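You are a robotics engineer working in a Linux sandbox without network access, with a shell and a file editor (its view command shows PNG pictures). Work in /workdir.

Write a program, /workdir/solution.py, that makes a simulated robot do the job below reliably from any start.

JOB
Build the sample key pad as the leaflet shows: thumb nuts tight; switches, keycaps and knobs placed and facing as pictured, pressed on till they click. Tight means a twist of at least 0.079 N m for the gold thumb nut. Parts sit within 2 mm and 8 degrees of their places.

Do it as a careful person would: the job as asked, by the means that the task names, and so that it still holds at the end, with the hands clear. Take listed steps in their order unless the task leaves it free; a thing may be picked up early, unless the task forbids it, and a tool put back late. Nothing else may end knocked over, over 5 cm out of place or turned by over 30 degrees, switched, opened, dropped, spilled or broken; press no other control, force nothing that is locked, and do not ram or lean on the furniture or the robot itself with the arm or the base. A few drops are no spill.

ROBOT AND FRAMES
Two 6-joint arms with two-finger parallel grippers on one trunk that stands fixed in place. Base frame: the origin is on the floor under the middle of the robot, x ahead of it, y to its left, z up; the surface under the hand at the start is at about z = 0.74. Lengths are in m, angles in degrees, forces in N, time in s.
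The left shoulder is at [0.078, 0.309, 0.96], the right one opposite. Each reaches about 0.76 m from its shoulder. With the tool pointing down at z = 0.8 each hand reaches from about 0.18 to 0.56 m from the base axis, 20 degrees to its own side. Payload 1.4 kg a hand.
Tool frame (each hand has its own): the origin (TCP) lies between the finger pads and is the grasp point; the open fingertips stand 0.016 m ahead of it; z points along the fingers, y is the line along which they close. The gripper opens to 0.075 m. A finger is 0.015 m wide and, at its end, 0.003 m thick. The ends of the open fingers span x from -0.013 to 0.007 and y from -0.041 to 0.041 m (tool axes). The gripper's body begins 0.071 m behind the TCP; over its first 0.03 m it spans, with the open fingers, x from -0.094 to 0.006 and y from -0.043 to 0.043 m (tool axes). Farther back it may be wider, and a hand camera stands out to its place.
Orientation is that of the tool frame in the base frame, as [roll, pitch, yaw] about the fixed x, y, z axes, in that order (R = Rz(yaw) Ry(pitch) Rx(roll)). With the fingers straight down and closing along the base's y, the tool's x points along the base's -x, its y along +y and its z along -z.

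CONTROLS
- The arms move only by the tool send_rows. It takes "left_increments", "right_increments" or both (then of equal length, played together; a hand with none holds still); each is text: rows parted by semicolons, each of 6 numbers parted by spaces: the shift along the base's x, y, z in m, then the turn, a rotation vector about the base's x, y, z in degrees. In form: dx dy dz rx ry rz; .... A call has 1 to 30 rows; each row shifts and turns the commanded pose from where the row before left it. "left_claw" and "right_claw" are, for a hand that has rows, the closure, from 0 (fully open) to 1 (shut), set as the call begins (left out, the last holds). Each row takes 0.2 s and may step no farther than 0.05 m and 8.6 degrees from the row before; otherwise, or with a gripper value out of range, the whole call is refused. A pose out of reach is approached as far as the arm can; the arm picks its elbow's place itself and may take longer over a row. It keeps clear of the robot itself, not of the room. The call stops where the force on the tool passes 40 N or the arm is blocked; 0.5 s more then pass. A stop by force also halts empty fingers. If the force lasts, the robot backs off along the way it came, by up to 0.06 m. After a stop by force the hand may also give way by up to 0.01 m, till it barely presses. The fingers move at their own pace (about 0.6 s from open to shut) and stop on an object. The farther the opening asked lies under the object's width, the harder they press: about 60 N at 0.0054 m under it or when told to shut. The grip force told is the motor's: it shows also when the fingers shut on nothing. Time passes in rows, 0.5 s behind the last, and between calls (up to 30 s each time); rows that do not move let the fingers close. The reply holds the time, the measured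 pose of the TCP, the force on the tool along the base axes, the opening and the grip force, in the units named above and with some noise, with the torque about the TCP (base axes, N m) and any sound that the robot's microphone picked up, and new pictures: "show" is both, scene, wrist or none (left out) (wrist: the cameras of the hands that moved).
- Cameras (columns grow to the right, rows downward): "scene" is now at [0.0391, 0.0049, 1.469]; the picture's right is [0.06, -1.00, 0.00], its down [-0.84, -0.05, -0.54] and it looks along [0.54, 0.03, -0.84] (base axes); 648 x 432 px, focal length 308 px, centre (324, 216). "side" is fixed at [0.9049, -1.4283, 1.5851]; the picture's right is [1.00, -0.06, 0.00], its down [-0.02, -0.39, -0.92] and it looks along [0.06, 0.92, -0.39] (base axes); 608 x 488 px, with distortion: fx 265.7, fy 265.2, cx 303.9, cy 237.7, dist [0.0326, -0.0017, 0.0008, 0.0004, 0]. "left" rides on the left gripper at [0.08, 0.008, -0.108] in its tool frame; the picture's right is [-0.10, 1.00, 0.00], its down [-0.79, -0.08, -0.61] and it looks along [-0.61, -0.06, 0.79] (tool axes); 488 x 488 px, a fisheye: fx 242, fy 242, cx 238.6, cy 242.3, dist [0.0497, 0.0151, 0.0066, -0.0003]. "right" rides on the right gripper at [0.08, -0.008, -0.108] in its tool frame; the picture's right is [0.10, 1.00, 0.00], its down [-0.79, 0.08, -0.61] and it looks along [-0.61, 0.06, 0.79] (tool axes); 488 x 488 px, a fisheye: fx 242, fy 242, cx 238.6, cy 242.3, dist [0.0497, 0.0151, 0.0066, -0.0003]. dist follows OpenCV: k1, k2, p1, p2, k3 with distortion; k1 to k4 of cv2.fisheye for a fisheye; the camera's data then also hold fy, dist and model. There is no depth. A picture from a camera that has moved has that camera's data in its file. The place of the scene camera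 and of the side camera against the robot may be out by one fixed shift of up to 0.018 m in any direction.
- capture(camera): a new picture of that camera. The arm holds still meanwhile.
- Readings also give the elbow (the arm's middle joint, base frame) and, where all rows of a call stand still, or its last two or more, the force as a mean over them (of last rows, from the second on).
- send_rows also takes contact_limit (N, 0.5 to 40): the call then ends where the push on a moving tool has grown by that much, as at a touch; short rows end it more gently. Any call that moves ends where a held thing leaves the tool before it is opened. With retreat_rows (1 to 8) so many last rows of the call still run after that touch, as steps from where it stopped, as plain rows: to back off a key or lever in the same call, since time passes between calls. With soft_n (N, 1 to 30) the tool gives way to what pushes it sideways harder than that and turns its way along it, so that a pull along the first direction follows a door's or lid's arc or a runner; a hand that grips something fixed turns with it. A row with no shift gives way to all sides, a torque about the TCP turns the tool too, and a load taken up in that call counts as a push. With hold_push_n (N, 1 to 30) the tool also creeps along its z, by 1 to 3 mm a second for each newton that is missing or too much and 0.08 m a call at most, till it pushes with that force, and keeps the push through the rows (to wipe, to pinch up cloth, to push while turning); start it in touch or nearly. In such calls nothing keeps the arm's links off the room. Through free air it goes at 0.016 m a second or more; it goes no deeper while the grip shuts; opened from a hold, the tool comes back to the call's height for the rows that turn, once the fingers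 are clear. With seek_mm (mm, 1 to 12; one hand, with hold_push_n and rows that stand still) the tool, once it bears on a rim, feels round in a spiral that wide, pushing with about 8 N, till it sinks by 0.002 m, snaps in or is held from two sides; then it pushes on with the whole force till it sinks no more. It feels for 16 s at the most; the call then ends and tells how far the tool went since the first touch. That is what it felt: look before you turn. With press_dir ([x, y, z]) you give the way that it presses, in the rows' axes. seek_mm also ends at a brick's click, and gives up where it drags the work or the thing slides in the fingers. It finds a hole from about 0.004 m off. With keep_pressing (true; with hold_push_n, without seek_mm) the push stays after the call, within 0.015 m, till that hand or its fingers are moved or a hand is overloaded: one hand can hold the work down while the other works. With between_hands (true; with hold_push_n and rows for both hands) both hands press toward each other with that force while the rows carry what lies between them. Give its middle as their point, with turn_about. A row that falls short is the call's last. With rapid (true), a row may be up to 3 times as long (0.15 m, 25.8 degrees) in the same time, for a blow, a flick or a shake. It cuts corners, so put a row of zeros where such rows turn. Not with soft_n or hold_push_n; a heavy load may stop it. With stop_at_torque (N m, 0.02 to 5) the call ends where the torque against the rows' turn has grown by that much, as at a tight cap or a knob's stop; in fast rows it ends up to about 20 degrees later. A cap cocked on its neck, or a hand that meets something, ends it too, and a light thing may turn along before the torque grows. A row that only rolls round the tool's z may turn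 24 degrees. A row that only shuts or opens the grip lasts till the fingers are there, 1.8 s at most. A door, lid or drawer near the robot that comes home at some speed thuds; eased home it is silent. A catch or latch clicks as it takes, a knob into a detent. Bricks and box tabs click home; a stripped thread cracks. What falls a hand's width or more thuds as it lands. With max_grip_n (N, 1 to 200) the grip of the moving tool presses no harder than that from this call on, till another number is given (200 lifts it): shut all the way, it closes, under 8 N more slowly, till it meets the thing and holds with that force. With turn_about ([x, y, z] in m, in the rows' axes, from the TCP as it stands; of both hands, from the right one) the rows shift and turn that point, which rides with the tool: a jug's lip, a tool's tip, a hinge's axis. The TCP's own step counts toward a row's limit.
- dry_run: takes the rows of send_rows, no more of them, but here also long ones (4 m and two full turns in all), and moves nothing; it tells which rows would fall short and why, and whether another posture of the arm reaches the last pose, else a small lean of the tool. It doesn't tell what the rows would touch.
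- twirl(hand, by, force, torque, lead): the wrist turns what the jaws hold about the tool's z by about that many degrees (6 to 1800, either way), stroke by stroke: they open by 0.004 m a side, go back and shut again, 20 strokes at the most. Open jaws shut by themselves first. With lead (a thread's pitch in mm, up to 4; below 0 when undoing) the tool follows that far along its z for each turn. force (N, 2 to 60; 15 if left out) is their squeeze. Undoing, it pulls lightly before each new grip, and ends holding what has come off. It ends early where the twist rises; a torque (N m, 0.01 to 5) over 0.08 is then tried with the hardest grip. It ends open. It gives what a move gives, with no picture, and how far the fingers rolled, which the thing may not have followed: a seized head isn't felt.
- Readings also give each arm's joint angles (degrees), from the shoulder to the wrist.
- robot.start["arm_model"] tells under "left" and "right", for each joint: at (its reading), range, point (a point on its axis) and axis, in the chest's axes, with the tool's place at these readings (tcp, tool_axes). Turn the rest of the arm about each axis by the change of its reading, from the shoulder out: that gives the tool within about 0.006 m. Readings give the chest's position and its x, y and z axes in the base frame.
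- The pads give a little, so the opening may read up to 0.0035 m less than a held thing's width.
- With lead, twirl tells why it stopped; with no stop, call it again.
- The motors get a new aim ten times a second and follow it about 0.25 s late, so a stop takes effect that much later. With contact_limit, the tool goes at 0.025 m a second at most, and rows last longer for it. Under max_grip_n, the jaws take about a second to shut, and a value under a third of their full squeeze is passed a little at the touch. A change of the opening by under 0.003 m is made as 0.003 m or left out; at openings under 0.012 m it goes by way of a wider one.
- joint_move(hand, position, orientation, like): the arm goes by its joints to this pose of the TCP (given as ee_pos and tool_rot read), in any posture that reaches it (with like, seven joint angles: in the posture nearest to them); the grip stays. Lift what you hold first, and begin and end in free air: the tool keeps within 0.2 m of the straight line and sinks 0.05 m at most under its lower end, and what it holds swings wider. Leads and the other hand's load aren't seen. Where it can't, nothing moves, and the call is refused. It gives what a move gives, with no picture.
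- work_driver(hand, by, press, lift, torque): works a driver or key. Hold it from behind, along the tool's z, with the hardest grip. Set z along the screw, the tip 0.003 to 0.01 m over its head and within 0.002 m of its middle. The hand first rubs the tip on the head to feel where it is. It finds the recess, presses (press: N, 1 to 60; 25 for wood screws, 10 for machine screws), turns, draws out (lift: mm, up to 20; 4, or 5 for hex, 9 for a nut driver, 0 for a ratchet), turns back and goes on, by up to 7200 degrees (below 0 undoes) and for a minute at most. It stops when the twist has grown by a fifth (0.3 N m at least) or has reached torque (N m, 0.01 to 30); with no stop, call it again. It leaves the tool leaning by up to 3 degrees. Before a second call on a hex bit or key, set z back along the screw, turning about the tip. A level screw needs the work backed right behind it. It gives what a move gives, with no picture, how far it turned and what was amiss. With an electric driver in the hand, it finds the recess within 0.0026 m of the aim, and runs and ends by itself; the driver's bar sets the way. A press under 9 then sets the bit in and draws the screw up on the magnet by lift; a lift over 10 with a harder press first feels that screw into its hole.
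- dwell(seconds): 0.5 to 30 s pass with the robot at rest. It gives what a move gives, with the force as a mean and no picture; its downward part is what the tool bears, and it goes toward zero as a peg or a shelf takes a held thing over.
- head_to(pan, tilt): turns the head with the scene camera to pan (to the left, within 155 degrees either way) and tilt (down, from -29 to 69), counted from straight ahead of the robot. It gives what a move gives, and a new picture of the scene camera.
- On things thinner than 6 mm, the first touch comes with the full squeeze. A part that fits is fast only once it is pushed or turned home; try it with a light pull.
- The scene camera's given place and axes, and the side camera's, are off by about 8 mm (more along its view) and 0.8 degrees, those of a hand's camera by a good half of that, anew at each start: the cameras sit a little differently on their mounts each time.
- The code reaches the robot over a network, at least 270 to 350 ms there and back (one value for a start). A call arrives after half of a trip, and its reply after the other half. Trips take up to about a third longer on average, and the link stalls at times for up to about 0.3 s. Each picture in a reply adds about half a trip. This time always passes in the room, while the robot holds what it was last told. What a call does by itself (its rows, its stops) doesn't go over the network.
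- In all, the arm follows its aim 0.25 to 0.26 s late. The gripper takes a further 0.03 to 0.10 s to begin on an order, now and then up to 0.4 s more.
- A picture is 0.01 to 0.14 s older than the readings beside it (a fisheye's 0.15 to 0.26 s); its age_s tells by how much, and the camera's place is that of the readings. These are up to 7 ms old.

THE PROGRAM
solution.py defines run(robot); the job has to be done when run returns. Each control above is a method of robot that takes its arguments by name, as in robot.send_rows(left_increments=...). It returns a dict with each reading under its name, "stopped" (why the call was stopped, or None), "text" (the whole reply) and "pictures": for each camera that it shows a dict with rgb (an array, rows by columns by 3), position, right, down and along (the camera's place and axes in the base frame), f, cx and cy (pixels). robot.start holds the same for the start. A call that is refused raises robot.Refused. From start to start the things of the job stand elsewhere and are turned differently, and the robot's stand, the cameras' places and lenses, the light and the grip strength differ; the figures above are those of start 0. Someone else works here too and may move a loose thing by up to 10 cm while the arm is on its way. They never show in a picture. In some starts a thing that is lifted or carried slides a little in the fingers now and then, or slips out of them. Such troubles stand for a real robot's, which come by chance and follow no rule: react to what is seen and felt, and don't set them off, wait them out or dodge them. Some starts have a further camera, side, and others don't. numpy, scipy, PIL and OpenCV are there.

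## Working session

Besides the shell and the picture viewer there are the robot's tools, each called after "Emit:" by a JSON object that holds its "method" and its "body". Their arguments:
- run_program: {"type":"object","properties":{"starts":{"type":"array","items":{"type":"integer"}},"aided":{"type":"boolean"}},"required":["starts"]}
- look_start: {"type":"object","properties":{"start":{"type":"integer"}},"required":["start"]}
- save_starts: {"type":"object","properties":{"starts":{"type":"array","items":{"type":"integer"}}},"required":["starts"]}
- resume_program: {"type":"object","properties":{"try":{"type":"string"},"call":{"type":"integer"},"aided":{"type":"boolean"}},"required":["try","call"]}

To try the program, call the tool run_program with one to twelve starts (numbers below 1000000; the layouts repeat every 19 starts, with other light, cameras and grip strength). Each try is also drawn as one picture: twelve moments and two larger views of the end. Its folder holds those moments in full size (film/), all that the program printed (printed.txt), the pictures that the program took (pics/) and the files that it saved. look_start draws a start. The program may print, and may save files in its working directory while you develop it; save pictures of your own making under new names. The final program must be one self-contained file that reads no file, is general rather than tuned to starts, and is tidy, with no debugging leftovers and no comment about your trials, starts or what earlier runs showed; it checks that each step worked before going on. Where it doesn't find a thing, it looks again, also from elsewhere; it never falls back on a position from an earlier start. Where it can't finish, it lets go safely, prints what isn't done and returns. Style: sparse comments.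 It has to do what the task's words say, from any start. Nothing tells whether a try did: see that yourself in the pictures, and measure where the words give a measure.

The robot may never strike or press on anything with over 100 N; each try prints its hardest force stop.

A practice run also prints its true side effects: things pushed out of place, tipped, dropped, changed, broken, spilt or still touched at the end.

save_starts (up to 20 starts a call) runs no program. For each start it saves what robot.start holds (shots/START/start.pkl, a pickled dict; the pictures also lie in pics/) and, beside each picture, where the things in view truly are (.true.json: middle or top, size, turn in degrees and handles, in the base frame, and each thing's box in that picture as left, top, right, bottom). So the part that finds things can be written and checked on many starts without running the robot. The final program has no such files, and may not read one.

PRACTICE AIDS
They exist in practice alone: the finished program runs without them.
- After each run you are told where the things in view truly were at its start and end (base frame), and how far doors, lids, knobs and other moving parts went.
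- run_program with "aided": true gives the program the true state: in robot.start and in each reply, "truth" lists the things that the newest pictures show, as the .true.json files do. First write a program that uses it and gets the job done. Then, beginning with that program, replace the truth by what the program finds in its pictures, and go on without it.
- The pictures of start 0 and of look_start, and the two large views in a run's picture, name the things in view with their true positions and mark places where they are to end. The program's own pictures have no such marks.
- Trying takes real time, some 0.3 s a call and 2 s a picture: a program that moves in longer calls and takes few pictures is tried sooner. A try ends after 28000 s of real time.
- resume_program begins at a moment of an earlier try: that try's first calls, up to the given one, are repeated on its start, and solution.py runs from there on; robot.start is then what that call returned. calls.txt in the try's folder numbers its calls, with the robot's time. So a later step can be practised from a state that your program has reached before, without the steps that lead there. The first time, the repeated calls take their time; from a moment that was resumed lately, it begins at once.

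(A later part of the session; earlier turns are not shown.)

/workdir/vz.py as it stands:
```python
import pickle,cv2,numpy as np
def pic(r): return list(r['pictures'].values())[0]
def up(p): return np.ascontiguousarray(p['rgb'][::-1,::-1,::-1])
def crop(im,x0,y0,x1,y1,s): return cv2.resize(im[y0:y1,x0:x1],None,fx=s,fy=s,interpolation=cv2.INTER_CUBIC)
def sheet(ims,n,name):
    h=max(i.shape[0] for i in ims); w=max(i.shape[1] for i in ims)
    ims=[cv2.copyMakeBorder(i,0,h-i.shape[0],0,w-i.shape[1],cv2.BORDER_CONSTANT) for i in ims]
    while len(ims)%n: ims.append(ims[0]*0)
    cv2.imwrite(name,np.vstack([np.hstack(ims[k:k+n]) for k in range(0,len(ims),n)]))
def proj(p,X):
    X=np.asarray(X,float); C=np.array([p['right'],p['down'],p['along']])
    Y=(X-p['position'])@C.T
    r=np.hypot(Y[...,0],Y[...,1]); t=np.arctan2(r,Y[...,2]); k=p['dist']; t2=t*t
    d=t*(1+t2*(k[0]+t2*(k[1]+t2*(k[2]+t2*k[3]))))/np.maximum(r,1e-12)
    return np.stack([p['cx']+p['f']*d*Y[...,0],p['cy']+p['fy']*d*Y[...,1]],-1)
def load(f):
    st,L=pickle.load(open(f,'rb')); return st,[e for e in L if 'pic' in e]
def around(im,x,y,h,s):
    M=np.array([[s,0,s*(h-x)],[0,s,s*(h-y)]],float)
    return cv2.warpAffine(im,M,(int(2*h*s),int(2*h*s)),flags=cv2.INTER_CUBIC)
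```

```bash
cd /workdir && ls && wc -l src/*.py && cat src/a_geo.py src/b_shapes.py
```

```text
an1.py
an2.py
an3.py
an4.py
an5.py
an6.py
an7.py
dv.py
e.py
exp_head.py
fit_base.pkl
fit_board.pkl
fit_plate.pkl
geo.py
kin.py
lib.py
lib.sh
mod0.py
o1
o2
pics
runs
shots
solution.py
src
start0
tab.py
v
vz.py
   66 src/a_geo.py
  168 src/b_shapes.py
  142 src/c_view.py
  213 src/d_arm.py
   61 src/e_world.py
  650 total
import cv2
import numpy as np
from scipy.spatial import ConvexHull
from scipy.spatial.transform import Rotation

MM = 1e-3
UP = np.array([0., 0., 1.])
TABLE = 0.74


def turn(w):
    t = np.sqrt(np.dot(w, w))
    if t < 1e-12:
        return np.eye(3)
    K = np.array([[0, -w[2], w[1]], [w[2], 0, -w[0]], [-w[1], w[0], 0]]) / t
    return np.eye(3) + np.sin(t) * K + (1 - np.cos(t)) * K @ K


def rotvec(R):
    return Rotation.from_matrix(R).as_rotvec()


def rx(deg):
    return turn([np.radians(deg), 0, 0])


def ry(deg):
    return turn([0, np.radians(deg), 0])


def rz(deg):
    return turn([0, 0, np.radians(deg)])


def pose(p=(0, 0, 0), R=np.eye(3)):
    T = np.eye(4)
    T[:3, :3], T[:3, 3] = R, p
    return T


def inv(T):
    return pose(-T[:3, :3].T @ T[:3, 3], T[:3, :3].T)


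def carry(T, X):
    return np.asarray(X) @ T[:3, :3].T + T[:3, 3]


def nudge(T, d):
    """T moved by d = (shift, rotation vector) in its own axes."""
    return T @ pose(d[:3], turn(d[3:]))


def offset(A, B):
    """The d for which nudge(A, d) is B."""
    D = inv(A) @ B
    return np.r_[D[:3, 3], rotvec(D[:3, :3])]


def unit(v):
    v = np.asarray(v, float)
    return v / np.maximum(np.linalg.norm(v, axis=-1, keepdims=True), 1e-12)


def yaw_of(T):
    return np.degrees(np.arctan2(T[1, 0], T[0, 0]))


# ---------------------------------------------------------------- shapes (drawn in mm)

def square(a, b=None, x=0, y=0):
    b = a if b is None else b
    return np.array([[-a, -b], [a, -b], [a, b], [-a, b]]) / 2 + [x, y]


def circle(d, x=0, y=0, n=24):
    t = np.arange(n) * 2 * np.pi / n
    return d / 2 * np.c_[np.cos(t), np.sin(t)] + [x, y]


def rounded(a, b, r):
    arc = circle(2 * r, n=12)
    return np.vstack([arc[np.arange(k, k + 4) % 12] + c
                      for k, c in zip((6, 9, 0, 3), square(a - 2 * r, b - 2 * r))])


class Shape:
    """Points along the edges of a thing, and the convex solids that hide what lies behind it."""

    def __init__(self, step=2):
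        self.step, self.solids = step * MM, []
        self.points, self.along, self.face1, self.face2 = (np.zeros((0, 3)) for _ in range(4))
        self.smooth = np.zeros(0, bool)

    def edge(self, a, b, face1, face2, smooth=False):
        n = max(1, round(np.linalg.norm(b - a) / self.step))
        self.points = np.vstack([self.points, a + np.outer((np.arange(n) + .5) / n, b - a)])
        self.along = np.vstack([self.along, np.tile(unit(b - a), (n, 1))])
        self.face1 = np.vstack([self.face1, np.tile(face1, (n, 1))])
        self.face2 = np.vstack([self.face2, np.tile(face2, (n, 1))])
        self.smooth = np.r_[self.smooth, np.full(n, smooth)]

    def loft(self, *rings, smooth=False, edges=True, solid=True, soft=()):
        """A convex body through (height, outline) rings; soft rings show only in silhouette."""
        V = [np.c_[ring, np.full(len(ring), z)] * MM for z, ring in rings]
        n = len(V[0])
        sides = [unit(np.cross(np.roll(a, -1, 0) - a, b - a)) for a, b in zip(V, V[1:])]
        faces = [np.tile(-UP, (n, 1))] + sides + [np.tile(UP, (n, 1))]
        for k, v in enumerate(V if edges else []):
            for i in range(n):
                self.edge(v[i], v[(i + 1) % n], faces[k][i], faces[k + 1][i], k in soft)
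                if k:
                    self.edge(V[k - 1][i], v[i], sides[k - 1][i - 1], sides[k - 1][i], smooth)
        if solid:
            normals, corners = np.vstack(sides + [UP, -UP]), np.vstack(V)
            self.solids.append((normals, (corners @ normals.T).max(0), corners))
        return self

    def prism(self, z0, z1, outline, **kw):
        return self.loft((z0, outline), (z1, outline), **kw)

    def mark(self, z, outline, face=UP):
        v = np.c_[outline, np.full(len(outline), z)] * MM
        for i in range(len(v)):
            self.edge(v[i - 1], v[i], face, face)
        return self

    def add(self, other, T=np.eye(4)):
        R = T[:3, :3]
        self.points = np.vstack([self.points, carry(T, other.points)])
        for name in ('along', 'face1', 'face2'):
            setattr(self, name, np.vstack([getattr(self, name), getattr(other, name) @ R.T]))
        self.smooth = np.r_[self.smooth, other.smooth]
        self.solids += moved(other.solids, T)
        return self

    def corners(self):
        return np.vstack([s[2] for s in self.solids])


def moved(solids, T):
    R = T[:3, :3]
    return [(A @ R.T, b + A @ R.T @ T[:3, 3], carry(T, V)) for A, b, V in solids]


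def hidden(solids, X, grow=0.):
    """Which points X the solids hide from the origin."""
    out, rays = np.zeros(len(X), bool), unit(X)
    for A, b, V in solids:
        axis = unit(V.mean(0))
        cone = np.arccos((unit(V) @ axis).min()) + .05
        i = np.flatnonzero(~out & (rays @ axis > np.cos(cone)))
        slope = X[i] @ A.T
        t = (b + grow) / np.where(np.abs(slope) < 1e-12, 1e-12, slope)
        out[i] = np.where(slope < 0, t, 0).max(1).clip(0) < np.where(slope >= 0, t, 1).min(1).clip(None, 1)
    return out


STUDS, SHAFTS = (-85, 85), (28, 56)
KEYS = tuple(-58 + 19.05 * k for k in range(4))
DECK, RAILS, STUD_TOP = 12, 16, 30
BOARD_THICK, PLATE_THICK, SHAFT_TOP = 1.6, 5, 19.6
PLATE_TOP = RAILS + BOARD_THICK + PLATE_THICK


def base_shape():
    s = Shape().prism(2, DECK, rounded(190, 50, 5), smooth=True)
    for x in STUDS:
        s.prism(DECK, RAILS, square(140, 5, 0, np.sign(x) * 14))
        s.prism(DECK, RAILS, circle(9.5, x, n=6))
        s.prism(RAILS, STUD_TOP - .5, circle(4, x, n=12), smooth=True)
    return s.mark(DECK, square(60, 6.2, -50, -21.9))


def board_shape():
    s = Shape().prism(0, BOARD_THICK, square(186, 44), soft=(0,))
    for x in STUDS:
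        s.mark(BOARD_THICK, circle(4.7, x, n=8)).mark(BOARD_THICK, circle(9.4, x, n=16))
    for x in KEYS:
        s.mark(BOARD_THICK, circle(3.5, x, n=8)).mark(BOARD_THICK, circle(8.2, x, n=16))
    for x in SHAFTS:
        s.prism(BOARD_THICK, 7.6, square(12, x=x))
        s.prism(7.6, SHAFT_TOP - .5, circle(5.9, x, n=12), smooth=True)
    return s


def plate_shape():
    s = Shape().prism(0, PLATE_THICK, square(188, 46), solid=False)
    holes = sorted([(x, 4.6) for x in STUDS] + [(x, 14.3) for x in KEYS] + [(x, 14.7) for x in SHAFTS])
    for x, size in holes:
        s.mark(PLATE_THICK, square(size, x=x) if size > 5 else circle(size, x, n=8))
    for x in KEYS:
        s.mark(PLATE_THICK, square(14, 7, x, -16.5))
    ends = [-94] + [x + side * size / 2 for x, size in holes for side in (-1, 1)] + [94]
    bars = [square(b - a, 16, (a + b) / 2) for a, b in zip(ends[::2], ends[1::2])]
    bars += [square(188, 15.8, 0, side * 15.1) for side in (-1, 1)]
    bars += [square(6, 6, x, side * 5.3) for x in STUDS for side in (-1, 1)]
    for bar in bars:
        s.prism(0, PLATE_THICK, bar, edges=False)
    return s


def switch_shape():
    s = Shape(1).prism(0, 5, square(14))
    s.loft((5, square(15.6)), (8.4, square(15.6)), (11, square(13.4)), soft=(1,))
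    return s.prism(11, 15, square(4, 1.3)).prism(11, 15, square(1.3, 4))


def cap_shape():
    return Shape(1).loft((0, square(18)), (6.5, square(18)), (10.4, square(14.6)), soft=(1,))


def nut_shape():
    return Shape(1).prism(0, 14.3, circle(14, n=32), smooth=True)


def knob_shape():
    return Shape(1).loft((0, circle(18, n=40)), (15.6, circle(16.5, n=40)), smooth=True)


def hand_shape(width, edges=False):
    """The fingers at this opening, and the gripper's body, in the tool frame."""
    s = Shape(1)
    for side in (-1, 1):
        def ring(z, far, near, thick):
            return z, square(near - far, thick, (near + far) / 2, side * (width / MM + thick) / 2)
        knee, root = ring(-10.8, -25.6, 6.5, 7.6), ring(-30, -32.7, 7.1, 14.8)
        s.loft(knee, ring(16, -5.3, 6.5, 2.7), edges=edges, smooth=True, soft=(0, 1))
        s.loft(root, knee, edges=False).loft(ring(-66, -80, 10, 34), root, edges=False)
    return s.prism(-200, -55, square(108, 150, -42), edges=False)


SHAPES = dict(base=base_shape(), board=board_shape(), plate=plate_shape(), switch=switch_shape(),
              cap=cap_shape(), nut=nut_shape(), knob=knob_shape())
```

```bash
cd /workdir && cat src/c_view.py src/d_arm.py src/e_world.py
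```

```text
# ---------------------------------------------------------------- pictures

GAMMA = 1.5


def spread(shift, tilt, yaw=None, height=None):
    """Standard deviations of a pose: mm, and degrees."""
    return np.r_[np.array([shift, shift, shift if height is None else height]) * MM,
                 np.radians([tilt, tilt, tilt if yaw is None else yaw])]


class Fit:
    def __init__(self, T, info=np.zeros((6, 6)), quality=0., count=0):
        self.T, self.info, self.quality, self.count = T, info, quality, count


class View:
    """A picture of a hand camera. Poses here are in the camera's frame."""

    def __init__(self, picture):
        self.rgb = picture['rgb'].astype(np.float32)
        self.f = np.array([picture['f'], picture.get('fy', picture['f'])])
        self.centre = np.array([picture['cx'], picture['cy']])
        self.dist = np.asarray(picture.get('dist', np.zeros(4)))
        axes = np.array([picture[k] for k in ('right', 'down', 'along')]).T
        self.told = pose(picture['position'], Rotation.from_matrix(axes).as_matrix())
        self.size = np.array(self.rgb.shape[1::-1])
        self.gain = 130 / max(np.median(self.rgb[20:200, 120:370, 1]), 30)
        self.soft = cv2.GaussianBlur((self.rgb * self.gain / 130) ** GAMMA, (0, 0), .6)
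        self.slopes = {}

    def stretch(self, t):
        k, t2 = self.dist, t * t
        return t * (1 + t2 * (k[0] + t2 * (k[1] + t2 * (k[2] + t2 * k[3]))))

    def project(self, X):
        r = np.maximum(np.hypot(X[..., 0], X[..., 1]), 1e-12)
        return self.centre + self.f * X[..., :2] * (self.stretch(np.arctan2(r, X[..., 2])) / r)[..., None]

    def rays(self, uv):
        p = (np.asarray(uv, float) - self.centre) / self.f
        angles = np.linspace(0, 1.4, 500)
        t = np.interp(np.linalg.norm(p, axis=-1), self.stretch(angles), angles)[..., None]
        return np.concatenate([unit(p) * np.sin(t), np.cos(t)], -1)

    def inside(self, uv, margin=4):
        return ((uv > margin) & (uv < self.size - 1 - margin)).all(-1) & \
            (np.linalg.norm((uv - self.centre) / self.f, axis=-1) < 1.12)

    def sample(self, image, uv, how=cv2.INTER_LINEAR):
        uv = uv.astype(np.float32)
        return cv2.remap(image, uv[..., 0], uv[..., 1], how, borderMode=cv2.BORDER_REPLICATE)

    def visible(self, shape, T, blockers):
        eye = unit(inv(T)[:3, 3] - shape.points)
        a, b = (eye * shape.face1).sum(1), (eye * shape.face2).sum(1)
        i = np.flatnonzero(np.where(shape.smooth, a * b < 0, np.maximum(a, b) > .08))
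        i = i[self.inside(self.project(carry(T, shape.points[i])))]
        i = i[~hidden(blockers, carry(T, shape.points[i]), .7 * MM)]
        return i[~hidden(moved(shape.solids, T), carry(T, shape.points[i]), -.1 * MM)]

    def outline(self, shape, T, i):
        """Pixels, edge normals and the pixels' derivatives by the pose."""
        P = shape.points[i]
        moves = [shape.along[i]] + [np.broadcast_to(e, P.shape) for e in np.eye(3)] + \
            [np.cross(e, P) for e in np.eye(3)]
        uv = self.project(carry(T, P))
        d = (self.project(carry(T, P + 1e-5 * np.array(moves))) - uv) / 1e-5
        return uv, unit(d[0])[:, ::-1] * [-1, 1], d[1:].transpose(1, 2, 0)

    def nearest_edges(self, uv, normal, reach):
        steps = np.arange(-reach - 1, reach + 1.01, .5)
        line = uv[:, None] + steps[:, None] * normal[:, None]
        side = (normal[:, ::-1] * [-1, 1])[:, None]
        profile = sum(self.sample(self.soft, line + k * side, cv2.INTER_CUBIC) for k in (-1, 0, 1)) / 3
        slope = np.linalg.norm(profile[:, 2:] - profile[:, :-2], axis=2)
        strength = slope[:, 1:-1] * 130 / GAMMA / (profile[:, 2:-2].max(2).clip(0) + .1) ** (1 - 1 / GAMMA)
        peak = (slope[:, 1:-1] >= slope[:, :-2]) & (slope[:, 1:-1] > slope[:, 2:])
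        score = peak * np.minimum(strength, 25) * np.exp(-.5 * (steps[2:-2] / (.6 * reach)) ** 2)
        row, j = np.arange(len(uv)), score.argmax(1)
        a, b, c = (slope[row, j + k] for k in range(3))
        weight = peak[row, j] * np.clip((strength[row, j] - 3) / 10, 0, 1)
        return steps[j + 2] + (.25 * (a - c) / np.minimum(a - 2 * b + c, -1e-9)).clip(-.3, .3), weight

    def refine(self, shape, T, prior, sigma, blockers, reaches=(3, 2, 1.5, 1.5)):
        stiff = np.diag(1 / sigma ** 2)
        for k, reach in enumerate(reaches):
            if k % 2 == 0:
                i = self.visible(shape, T, blockers)
            if len(i) < 12:
                return Fit(T)
            uv, normal, J = self.outline(shape, T, i)
            J = np.einsum('na,nak->nk', normal, J)
            gap, sure = self.nearest_edges(uv, normal, reach)
            d, off = np.zeros(6), offset(prior, T)
            for _ in range(4):
                w = sure / (1 + ((gap - J @ d) / (.3 * reach)) ** 2) ** 2 / .4 ** 2
                info = (J.T * w) @ J
                d = np.linalg.solve(info + stiff, (J.T * w) @ gap - stiff @ off)
            T = nudge(T, d)
        hits = sure * np.exp(-.5 * ((gap - J @ d) / .5) ** 2)
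        return Fit(T, info, float(hits.mean()), len(i))

    def slope_image(self, blur):
        if blur not in self.slopes:
            g = cv2.GaussianBlur(self.rgb * self.gain, (0, 0), blur) * blur / 8
            self.slopes[blur] = cv2.Sobel(g, cv2.CV_32F, 1, 0), cv2.Sobel(g, cv2.CV_32F, 0, 1)
        return self.slopes[blur]

    def guesses(self, shape, T, sigma, blockers, keep):
        """The poses about T whose edges best fall on the picture's."""
        i = self.visible(shape, T, blockers)
        if len(i) < 12:
            return []
        rng = np.random.default_rng(0)
        uv, normal, J = self.outline(shape, T, rng.permutation(i)[:120])
        normal = normal.astype(np.float32)
        J = (J * sigma).astype(np.float32)
        swing = np.sqrt((J ** 2).sum(1).mean(0))
        best = np.zeros((1, 6))
        for blur, jitter in ((2., np.ones(6) * 1.2), (2., 2.5 / swing), (1., 1.2 / swing), (1., .7 / swing)):
            jitter = np.minimum(jitter, 1.2 if len(best) == 1 else .6)
            count = 1200 if len(best) == 1 else 20
            d = np.vstack([best, np.repeat(best, count, 0) + rng.normal(size=(len(best) * count, 6)) * jitter])
            at = uv + (J.reshape(-1, 6) @ d.T.astype(np.float32)).T.reshape(len(d), -1, 2)
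            gx, gy = (self.sample(g, at, cv2.INTER_NEAREST) for g in self.slope_image(blur))
            across = gx * normal[:, :1] + gy * normal[:, 1:]
            score = np.sqrt(np.einsum('abc,abc->ab', across, across)).clip(0, 12).mean(1)
            best = d[np.argsort(-score + .03 * (d ** 2).sum(1))[:30]]
        apart = []
        for d in best:
            if all(np.linalg.norm((d - e) * swing) > 1.5 for e in apart):
                apart.append(d)
        return [nudge(T, d * sigma) for d in apart[:keep]]

    def locate(self, shape, T, sigma, blockers, keep=3):
        """The best fit of the shape near T, which is known to within sigma."""
        starts = [T] + self.guesses(shape, T, sigma, blockers, keep)
        fits = [self.refine(shape, S, T, sigma, blockers) for S in starts]
        return max(fits, key=lambda f: f.quality - .004 * ((offset(T, f.T) / sigma) ** 2).sum())


# ---------------------------------------------------------------- arms

JOINTS = [0, 1, 3, 4, 5, 6]
DOWN = np.diag([-1., 1., -1.])
TIP = np.array([2, 0, 16]) * MM
OPEN = 0.075
CAL_SIGMA = np.r_[np.radians([1.5, 1.5, 2, 4, 2, 2.5]), np.radians([3, 3, 5]), [3 * MM] * 3, np.radians([.5] * 3)]


class Stuck(Exception):
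    """A step did not work out."""


class Arm:
    """Joint angles are as read; tool and camera poses are the true ones, by the calibration."""

    def __init__(self, robot, side):
        self.robot, self.side, self.sign = robot, side, 1 if side == 'left' else -1
        start = robot.start
        model, chest = start['arm_model'][side], np.array(start['chest position'])
        self.home, self.limits = np.radians(model['at'])[JOINTS], np.radians(model['range'])[JOINTS]
        self.pivots, self.axes = np.array(model['point'])[JOINTS] + chest, unit(np.array(model['axis'])[JOINTS])
        self.flange = pose(model['tcp'] + chest, Rotation.from_matrix(np.transpose(model['tool_axes'])).as_matrix())
        self.read(start)
        self.mount = inv(self.chain(self.q)[0]) @ View(start['pictures'][side]).told
        self.grip = inv(self.mount)
        self.cal = np.zeros(15)
        self.command = self.q.copy()
        self.lag = np.radians([[-.2, -.7, -.45, -.1, -.3, -.22], [.2, .5, .3, .1, .3, .22]])

    def chain(self, q):
        R, t, pivots, axes = np.eye(3), np.zeros(3), np.zeros((6, 3)), np.zeros((6, 3))
        for j in range(6):
            pivots[j], axes[j] = R @ self.pivots[j] + t, R @ self.axes[j]
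            R = R @ turn(self.axes[j] * (q[j] - self.home[j]))
            t = pivots[j] - R @ self.pivots[j]
        return pose(t, R) @ self.flange, pivots, axes

    def levers(self, q):
        """How gravity loads the shoulder, the elbow and the wrist."""
        T, pivots, axes = self.chain(q)
        return np.cross(axes[1:4], carry(T, [-.03, 0, -.1]) - pivots[1:4])[:, 2] + [.3, .2, 0]

    def bent(self, q, levers=None):
        return q + self.cal[:6] + np.r_[0, self.cal[6:9] * (self.levers(q) if levers is None else levers), 0, 0]

    def camera(self, q):
        return nudge(self.chain(self.bent(q))[0] @ self.mount, self.cal[9:])

    def tool(self, q=None):
        return self.camera(self.q if q is None else q) @ self.grip

    def nominal(self, T, q):
        """Joint angles near q that put the uncalibrated tool at T, or None."""
        q = q.copy()
        for _ in range(25):
            now, pivots, axes = self.chain(q)
            error = np.r_[T[:3, 3] - now[:3, 3], rotvec(T[:3, :3] @ now[:3, :3].T)]
            if np.abs(error).max() < 1e-6:
                return q
            J = np.vstack([np.cross(axes, now[:3, 3] - pivots).T, axes.T])
            step = np.linalg.solve(J.T @ J + 1e-7 * np.eye(6), J.T @ error)
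            q += step * min(1, .5 / np.abs(step).max())
            q[2] = max(q[2], np.radians(16))
        return None

    def solve(self, T, seed=None):
        """Joint angles that put the true tool at T, or None."""
        goal = T @ inv(nudge(self.mount, self.cal[9:]) @ self.grip)
        if seed is None:
            wrist = carry(goal, [-.044, 0, -.165]) - self.pivots[0]
            if np.hypot(*wrist[:2]) > .62:
                return None
            heading = np.arctan2(wrist[1], wrist[0])
            local = turn(-heading * UP) @ goal[:3, :3]
            roll = np.arctan2(local[1, 0], local[1, 1])
            seed = np.r_[-self.sign * heading, np.radians([40, 70, 55, 90]), self.sign * -roll]
        bent = self.nominal(goal, seed)
        if bent is None:
            return None
        q = bent - self.cal[:6]
        for _ in range(2):
            q = q + bent - self.bent(q)
        return q

    def slack(self, q):
        """Degrees to the nearest joint limit or to the stretched elbow."""
        return np.degrees(min((q - self.limits[:, 0]).min(), (self.limits[:, 1] - q).min(), q[2] - np.radians(18)))

    def reaches(self, T, margin=6):
        """The joint angles for T if it is safely within reach and clear of the bench and the stand."""
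        body = carry(T, [[.085, 0, -.11], [-.094, .06, -.07], [-.094, -.06, -.07], [0, .07, -.07], [0, -.07, -.07]])
        if (body[:, 2] < TABLE + .022).any() or ((body[:, 0] < .21) & (body[:, 2] < .9)).any():
            return None
        q = self.solve(T)
        return q if q is not None and self.slack(q) > margin else None

    def read(self, reply):
        self.reply, name = reply, self.side + '_'
        q = np.radians(reply[name + 'joint angles'])[JOINTS]
        T, pivots, axes = self.chain(q)
        R = Rotation.from_euler('xyz', reply[name + 'tool_rot'], degrees=True).as_matrix()
        J = np.vstack([np.cross(axes, T[:3, 3] - pivots).T * 15, axes.T, np.eye(6)])
        error = np.r_[(reply[name + 'ee_pos'] - T[:3, 3]) * 15, rotvec(R @ T[:3, :3].T), np.zeros(6)]
        self.q = q + np.linalg.lstsq(J, error, rcond=None)[0]
        self.width, self.force = reply[name + 'width'], np.array(reply[name + 'ft_force'])

    def send(self, commands, claw=None, **options):
        """Play joint-space commands as rows. Returns the text of the replies."""
        rows, at, text = [], self.chain(self.command)[0], ''
        for q in commands:
            T = self.chain(q)[0]
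            step = np.r_[T[:3, 3] - at[:3, 3], np.degrees(rotvec(T[:3, :3] @ at[:3, :3].T))]
            n = int(max(np.linalg.norm(step[:3]) / .048, np.linalg.norm(step[3:]) / 8.4)) + 1
            rows += [' '.join('%.6f' % v for v in step / n)] * n
            at = T
        self.command = commands[-1].copy()
        if claw is not None:
            options[self.side + '_claw'] = float(np.clip(1 - claw / OPEN, 0, 1))
        for k in range(0, len(rows), 30):
            options[self.side + '_increments'] = ';'.join(rows[k:k + 30])
            self.read(self.robot.send_rows(**options))
            text += self.reply['text']
            if self.reply['stopped'] or 'out of reach' in text:
                self.command = self.q.copy()
                break
        return text

    def aim(self, q):
        """The command at which the sticky joints should come to rest at q."""
        gap = q - self.q
        fresh = q + np.where(gap > 0, self.lag[1], self.lag[0])
        creep = self.command + gap
        creeping = (np.abs(gap) < np.radians(.5)) & ((creep - fresh) * gap > 0)
        return np.where(np.abs(gap) < np.radians(.04), self.command, np.where(creeping, creep, fresh))

    def path(self, T, step):
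        """Joint angles on a way to T that does not dip under the straight line."""
        goal = self.solve(T)
        if goal is None or self.slack(goal) < 0:
            raise Stuck('the %s arm cannot reach there' % self.side)
        now = self.tool()
        d = offset(now, T)
        n = int(max(np.linalg.norm(d[:3]) / step, np.abs(goal - self.q).max() / np.radians(7.5))) + 1
        straight = np.abs(goal - self.q).max() < np.radians(25)
        way = []
        for s in np.arange(1, n) / n:
            q = self.q + s * (goal - self.q)
            S = nudge(now, s * d) if straight else self.tool(q)
            S[2, 3] = max(S[2, 3], now[2, 3] + s * (T[2, 3] - now[2, 3]))
            better = self.solve(S, q)
            way.append(q if better is None or self.slack(better) < 0 else better)
        return way + [goal]

    def go(self, *poses, step=.03, **options):
        """Move through the poses in free air."""
        commands, q, command = [], self.q, self.command
        try:
            for T in poses:
                for self_q in self.path(T, step):
                    self.command = self.aim(self_q)
                    self.q = self_q
                    commands.append(self.command)
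            goal = self.q
        finally:
            self.q, self.command = q, command
        text = self.send(commands, **options)
        if self.reply['stopped'] or 'out of reach' in text:
            raise Stuck('the %s arm was stopped on its way' % self.side)
        moved_far = np.abs(goal - q) > np.radians(1)
        behind = self.command - self.q
        for row, way in zip(self.lag, (goal < q, goal > q)):
            row += .1 * moved_far * way * (behind - row).clip(-.005, .005)
        self.command = self.q + behind.clip(self.lag[0] - np.radians(.6), self.lag[1] + np.radians(.6))
        return text

    def miss(self, T, points):
        return carry(T, points) - carry(self.tool(), points)

    def settle(self, T, across=.5, height=1., points=(TIP,), tries=6):
        """Edge toward T till the given tool points are within so many mm of their places."""
        for _ in range(tries):
            d = self.miss(T, points) / MM
            if np.hypot(d[:, 0], d[:, 1]).max() < across and abs(d[:, 2].mean()) < height:
                return True
            self.go(T)
        return False

    def jaws(self, width, force=200):
        self.send([self.command] * 2, claw=width, max_grip_n=force)

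    def snap(self):
        view = View(self.robot.capture(camera=self.side)['pictures'][self.side])
        view.arm, view.q = self, self.nominal(view.told @ inv(self.mount), self.q)
        view.hand = moved(hand_shape(self.width).solids, self.grip)
        self.q = view.q
        return view

    def find_fingers(self, views):
        """Where the open fingers are in the camera's frame."""
        shape, sigma = hand_shape(self.width, edges=True), spread(4, .05)
        tips = Shape().add(shape)
        keep = shape.points[:, 2] > 13 * MM
        for name in ('points', 'along', 'face1', 'face2', 'smooth'):
            setattr(tips, name, np.repeat(getattr(shape, name)[keep], 2, 0))
        tips.solids = []
        shape.add(tips)
        fits = sorted((v.locate(shape, inv(self.mount), sigma, [], 6) for v in views), key=lambda f: -f.quality)
        good = [offset(inv(self.mount), f.T) for f in fits if f.quality > fits[0].quality - .1]
        self.grip = nudge(inv(self.mount), np.median(good, 0))
        return fits


# ---------------------------------------------------------------- calibration

FLAT = spread(1000, .1, 1000, height=.1)
LOOSE = spread(1000, 1000)
PICTURE_SLOP = spread(.5, .1)


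class Landmark:
    """A thing at rest: its pose, and what is known of that without looking."""

    def __init__(self, T, sigma):
        self.T, self.prior, self.sigma = T, T.copy(), sigma


def lever_arms(T, pivots, axes):
    """How a thing at T seems to move, in its own axes, when the camera turns about each axis."""
    return -np.vstack([(np.cross(axes, T[:3, 3] - pivots) @ T[:3, :3]).T, (axes @ T[:3, :3]).T])


class Calibration:
    """Fits both arms' joint errors and camera mounts, and the landmarks, to all sightings."""

    def __init__(self, arms):
        self.arms, self.sightings = arms, []

    def add(self, view, mark, fit):
        eye = inv(fit.T)
        J = np.c_[np.eye(6)[:, :3], lever_arms(np.eye(4), np.tile(eye[:3, 3], (3, 1)), np.eye(3))]
        slop = (J * PICTURE_SLOP ** 2) @ J.T + np.diag(spread(.2, .3, .1) ** 2)
        weight = fit.info @ np.linalg.inv(np.eye(6) + slop @ fit.info)
        self.sightings.append((view.arm, view.q, view.arm.levers(view.q), mark, fit.T, weight))

    def solve(self, rounds=2, scale=12):
        marks = list({id(s[3]): s[3] for s in self.sightings}.values())
        slot = {id(m): 30 + 6 * k + np.arange(6) for k, m in enumerate(marks)}
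        slot.update({id(a): 15 * k + np.arange(15) for k, a in enumerate(self.arms)})
        for _ in range(rounds):
            sigma = np.concatenate([CAL_SIGMA] * 2 + [m.sigma for m in marks])
            H = np.diag(1 / sigma ** 2)
            g = -np.concatenate([a.cal for a in self.arms] + [offset(m.prior, m.T) for m in marks]) / sigma ** 2
            self.misfit = []
            for arm, q, levers, mark, seen, weight in self.sightings:
                flange, pivots, axes = arm.chain(arm.bent(q, levers))
                eye = nudge(flange @ arm.mount, arm.cal[9:])
                by_joint = lever_arms(mark.T, pivots, axes)
                J = np.c_[by_joint, by_joint[:, 1:4] * levers,
                          np.vstack([-mark.T[:3, :3].T @ eye[:3, :3], np.zeros((3, 3))]),
                          lever_arms(mark.T, np.tile(eye[:3, 3], (3, 1)), eye[:3, :3].T), np.eye(6)]
                error = offset(mark.T, eye @ seen)
                self.misfit.append(error @ weight @ error)
                W = weight / (1 + self.misfit[-1] / scale)
                i = np.r_[slot[id(arm)], slot[id(mark)]]
                H[np.ix_(i, i)] += J.T @ W @ J
                g[i] += J.T @ W @ error
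            step = np.linalg.solve(H, g)
            for arm in self.arms:
                arm.cal += step[slot[id(arm)]]
            for mark in marks:
                mark.T = nudge(mark.T, step[slot[id(mark)]])
```

```bash
cd /workdir && cat dv.py lib.sh an7.py; cat exp_head.py; ls runs shots shots/0 shots/0/pics
```

```text
from lib import *
from vz import sheet,load,pickle,around,up
np.set_printoptions(precision=2,suppress=True,linewidth=170)
def draw(v,sh,T,bl=(),s=4,pad=12,more=(),box=None):
    i=v.visible(sh,T,list(bl)); uv=v.project(carry(T,sh.points[i]))
    if not len(uv): uv=v.project(carry(T,sh.points))
    lo=np.floor(uv.min(0)-pad); hi=uv.max(0)+pad
    if box is not None: lo,hi=np.array(box[:2],float),np.array(box[2:],float)
    M=np.array([[s,0,-s*lo[0]],[0,s,-s*lo[1]]],float)
    im=cv2.warpAffine((255*(v.rgb[:,:,::-1]*v.gain/255).clip(0,1)**.8).astype(np.uint8),M,tuple(((hi-lo)*s).astype(int)),flags=cv2.INTER_CUBIC)
    for pts,col in [(uv,(0,255,255))]+[(v.project(carry(T2,s2.points[v.visible(s2,T2,list(b2))])),(255,0,255)) for s2,T2,b2 in more]:
        for u in ((pts-lo)*s).round().astype(int): cv2.rectangle(im,tuple(u),tuple(u+(s>3)),col,-1)
    return np.ascontiguousarray(im[::-1,::-1])
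class Fake:
    def __init__(s,st): s.start=st
def mkview(arm,e):
    arm.read(e['r']); arm.robot.capture=lambda camera:{'pictures':{camera:e['pic']}}
    return arm.snap()
cat src/[a-y]_*.py > lib.py
from dv import *
import lib,time,sys
for run in ('004_start18','004_start9'):
  st,P=load(f'runs/{run}/log.pkl')
  for gam in (1,1.5,2.2):
    lib.GAMMA=gam
    arms=[Arm(Fake(st),s) for s in ('left','right')]; A=arms[0]; C=Calibration(arms); marks={}; qs={}
    t0=time.time()
    for name in ('base','board','plate'):
        g,items=pickle.load(open(f'fit_{name}.pkl','rb'))
        for it in items:
            if it['run']!=run or it['side']!='left' or it['q']<.75: continue
            if run=='004_start9' and (name=='plate' and it['k']>25 or name=='base' and it['k']<9): continue
            v=mkview(A,P[it['k']]); T=it['T']@pose([0,0,{'base':-.0036,'board':-.0015,'plate':0}[name]])
            f=v.locate(SHAPES[name],T,spread(2,2),v.hand); qs.setdefault(name,[]).append(f.quality)
            m=marks.setdefault(name,Landmark(it['Tw'],FLAT if name!='plate' else LOOSE)); m.Tw=it['Tw']; C.add(v,m,f)
    t1=time.time(); C.solve(4,1e4); C.solve(4); 
    print(run,gam,{k:round(np.mean(x),3) for k,x in qs.items()},'misfit',np.median(C.misfit),'t',(t1-t0)/len(C.sightings),np.degrees(A.cal[:9]),A.cal[9:12]*1e3,[offset(m.Tw,m.T)[:3]*1e3 for m in marks.values()])
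  lib.GAMMA=1.5
  for A in arms:
    vs=[mkview(A,e) for e in P[::3] if e['side']==A.side and e['tag']!='fingers'][:6]
    print([(offset(inv(A.mount),f.T)[:3]*1e3,round(f.quality,2)) for f in A.find_fingers(vs)])
    for k in range(200):
        q=np.radians(np.random.uniform([-70,10,30,0,60,-110],[70,70,120,85,120,110])); T=A.tool(q); q2=A.solve(T)
        if q2 is None or np.abs(q2-q).max()>1e-3: print('ik fail',np.degrees(q),q2 is None or np.degrees(q2)); break
import pickle
LOG=[]
class Arm:
    def __init__(s, robot, side):
        s.r=robot; s.side=side; s.last=robot.start; s.k=Kin(robot.start,side)
        s.cp,s.cR=s.pose(); s.q=np.radians(s.last[side+'_joint angles'])[J6]
    def pose(s):
        return np.array(s.last[s.side+'_ee_pos']), RPY(s.last[s.side+'_tool_rot'])
    def ok(s,p,R):
        q=s.k.ik(np.array(p),R,s.q)
        return q is not None and (q>s.k.lim[:,0]+.06).all() and (q<s.k.lim[:,1]-.06).all() and q[2]>np.radians(22)
    def go(s,p,R,claw=None,step=0.03,tag='go',still=1,**kw):
        if not s.ok(p,R): print('unreachable',p); return False
        d=np.array(p)-s.cp; w=Rot.from_matrix(R@s.cR.T).as_rotvec(degrees=True)
        n=int(max(1,np.ceil(np.linalg.norm(d)/step),np.ceil(np.linalg.norm(w)/8)))
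        rows=';'.join([' '.join('%.6f'%v for v in np.r_[d/n,w/n])]*n+['0 0 0 0 0 0']*still)
        a={s.side+'_increments':rows}
        if claw is not None: a[s.side+'_claw']=claw
        s.last=s.r.send_rows(**a,**kw)
        s.cp=np.array(p,float); s.cR=R; s.q=np.radians(s.last[s.side+'_joint angles'])[J6]
        LOG.append(dict(tag=tag,side=s.side,cp=s.cp,cR=R,r={k:v for k,v in s.last.items() if k!='truth'}))
        return True
    def snap(s,tag):
        r=s.r.capture(camera=s.side); LOG.append(dict(tag=tag,side=s.side,pic=r['pictures'][s.side],truth=r.get('truth'),r={k:v for k,v in s.last.items() if k!='truth'})); return r
runs:
002_start0
003_start0
003_start7
004_start18
004_start9
005_start3
006_start3
007_start18

shots:
0
1
10
11
12
13
14
15
16
17
18
2
3
4
5
6
7
8
9

shots/0:
pics
start.pkl

shots/0/pics:
000_left.json
000_left.png
000_left.true.json
000_right.json
000_right.png
000_right.true.json
000_scene.json
000_scene.png
000_scene.true.json
000_side.json
000_side.png
000_side.true.json
```

View /workdir/start0/pics/000_scene.png

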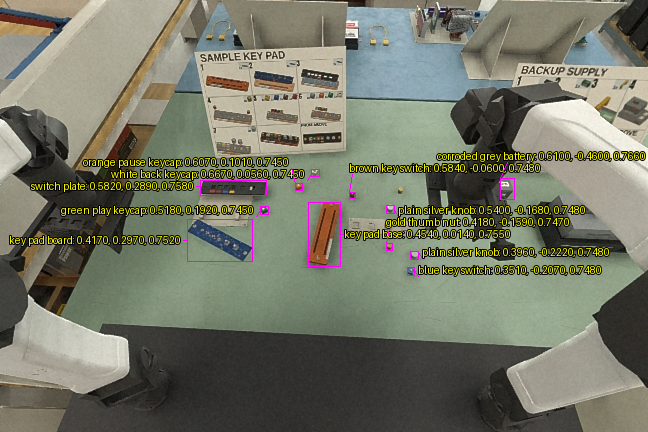

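```bash
cd /workdir && cat shots/0/pics/000_scene.true.json | head -c 3000; echo; cat tab.py; cat vz.py; ls v | head -80
```

```text
{"time_s": 0.0, "things": [{"name": "key pad base", "centre": [0.454, 0.014, 0.755], "size": [0.189, 0.049, 0.03], "yaw": -9.0, "tilt": 0, "foot_top_z": [0.74, 0.77], "box": [308, 202, 340, 266]}, {"name": "key pad board", "centre": [0.417, 0.297, 0.752], "size": [0.186, 0.044, 0.02], "yaw": -115.0, "tilt": 2, "foot_top_z": [0.74, 0.765], "box": [187, 219, 252, 261]}, {"name": "switch plate", "centre": [0.582, 0.289, 0.758], "size": [0.188, 0.046, 0.005], "yaw": -89.0, "tilt": 0, "foot_top_z": [0.756, 0.761], "box": [200, 180, 266, 195]}, {"name": "gold thumb nut", "centre": [0.418, -0.159, 0.747], "size": [0.014, 0.014, 0.015], "yaw": 106.0, "tilt": 0, "foot_top_z": [0.74, 0.755], "box": [386, 243, 392, 250]}, {"name": "plain silver knob", "centre": [0.54, -0.168, 0.748], "size": [0.018, 0.018, 0.016], "yaw": -33.0, "tilt": 0, "foot_top_z": [0.74, 0.756], "box": [386, 205, 394, 213]}, {"name": "gold thumb nut", "centre": [0.605, -0.203, 0.747], "size": [0.014, 0.014, 0.015], "yaw": -24.0, "tilt": 0, "foot_top_z": [0.74, 0.755]}, {"name": "plain silver knob", "centre": [0.396, -0.222, 0.748], "size": [0.018, 0.018, 0.016], "yaw": -45.0, "tilt": 0, "foot_top_z": [0.74, 0.756], "box": [410, 251, 418, 259]}, {"name": "red key switch", "centre": [0.69, -0.264, 0.748], "size": [0.016, 0.016, 0.015], "yaw": -80.0, "tilt": 0, "foot_top_z": [0.74, 0.755]}, {"name": "brown key switch", "centre": [0.584, -0.06, 0.748], "size": [0.016, 0.016, 0.015], "yaw": 172.0, "tilt": 0, "foot_top_z": [0.74, 0.755], "box": [349, 192, 355, 198]}, {"name": "blue key switch", "centre": [0.351, -0.207, 0.748], "size": [0.016, 0.016, 0.015], "yaw": 69.0, "tilt": 0, "foot_top_z":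 [0.74, 0.755], "box": [407, 267, 414, 275]}, {"name": "yellow key switch", "centre": [0.682, -0.153, 0.748], "size": [0.016, 0.016, 0.015], "yaw": 113.0, "tilt": 0, "foot_top_z": [0.74, 0.755]}, {"name": "white back keycap", "centre": [0.667, 0.056, 0.745], "size": [0.018, 0.018, 0.01], "yaw": 68.0, "tilt": 0, "foot_top_z": [0.74, 0.75], "box": [311, 169, 319, 176]}, {"name": "green play keycap", "centre": [0.518, 0.192, 0.745], "size": [0.018, 0.018, 0.01], "yaw": -55.0, "tilt": 0, "foot_top_z": [0.74, 0.75], "box": [260, 206, 268, 214]}, {"name": "orange pause keycap", "centre": [0.607, 0.101, 0.745], "size": [0.018, 0.018, 0.01], "yaw": -157.0, "tilt": 0, "foot_top_z": [0.74, 0.75], "box": [295, 183, 302, 190]}, {"name": "grey skip keycap", "centre": [0.485, -0.274, 0.745], "size": [0.018, 0.018, 0.01], "yaw": 59.0, "tilt": 0, "foot_top_z": [0.74, 0.75]}, {"name": "corroded grey battery", "centre": [0.61, -0.46, 0.766], "size": [0.097, 0.043, 0.052], "yaw": -90.0, "tilt": 0, "foot_top_z": [0.74, 0.792], "box": [500, 178, 514, 199]}]}
import json,glob,pickle,numpy as np
import matplotlib
import pickle,cv2,numpy as np
def pic(r): return list(r['pictures'].values())[0]
def up(p): return np.ascontiguousarray(p['rgb'][::-1,::-1,::-1])
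def crop(im,x0,y0,x1,y1,s): return cv2.resize(im[y0:y1,x0:x1],None,fx=s,fy=s,interpolation=cv2.INTER_CUBIC)
def sheet(ims,n,name):
    h=max(i.shape[0] for i in ims); w=max(i.shape[1] for i in ims)
    ims=[cv2.copyMakeBorder(i,0,h-i.shape[0],0,w-i.shape[1],cv2.BORDER_CONSTANT) for i in ims]
    while len(ims)%n: ims.append(ims[0]*0)
    cv2.imwrite(name,np.vstack([np.hstack(ims[k:k+n]) for k in range(0,len(ims),n)]))
def proj(p,X):
    X=np.asarray(X,float); C=np.array([p['right'],p['down'],p['along']])
    Y=(X-p['position'])@C.T
    r=np.hypot(Y[...,0],Y[...,1]); t=np.arctan2(r,Y[...,2]); k=p['dist']; t2=t*t
    d=t*(1+t2*(k[0]+t2*(k[1]+t2*(k[2]+t2*k[3]))))/np.maximum(r,1e-12)
    return np.stack([p['cx']+p['f']*d*Y[...,0],p['cy']+p['fy']*d*Y[...,1]],-1)
def load(f):
    st,L=pickle.load(open(f,'rb')); return st,[e for e in L if 'pic' in e]
def around(im,x,y,h,s):
    M=np.array([[s,0,s*(h-x)],[0,s,s*(h-y)]],float)
    return cv2.warpAffine(im,M,(int(2*h*s),int(2*h*s)),flags=cv2.INTER_CUBIC)
a.png
b.png
sc0.png
sc12.png
sc18.png
sc6.png
```

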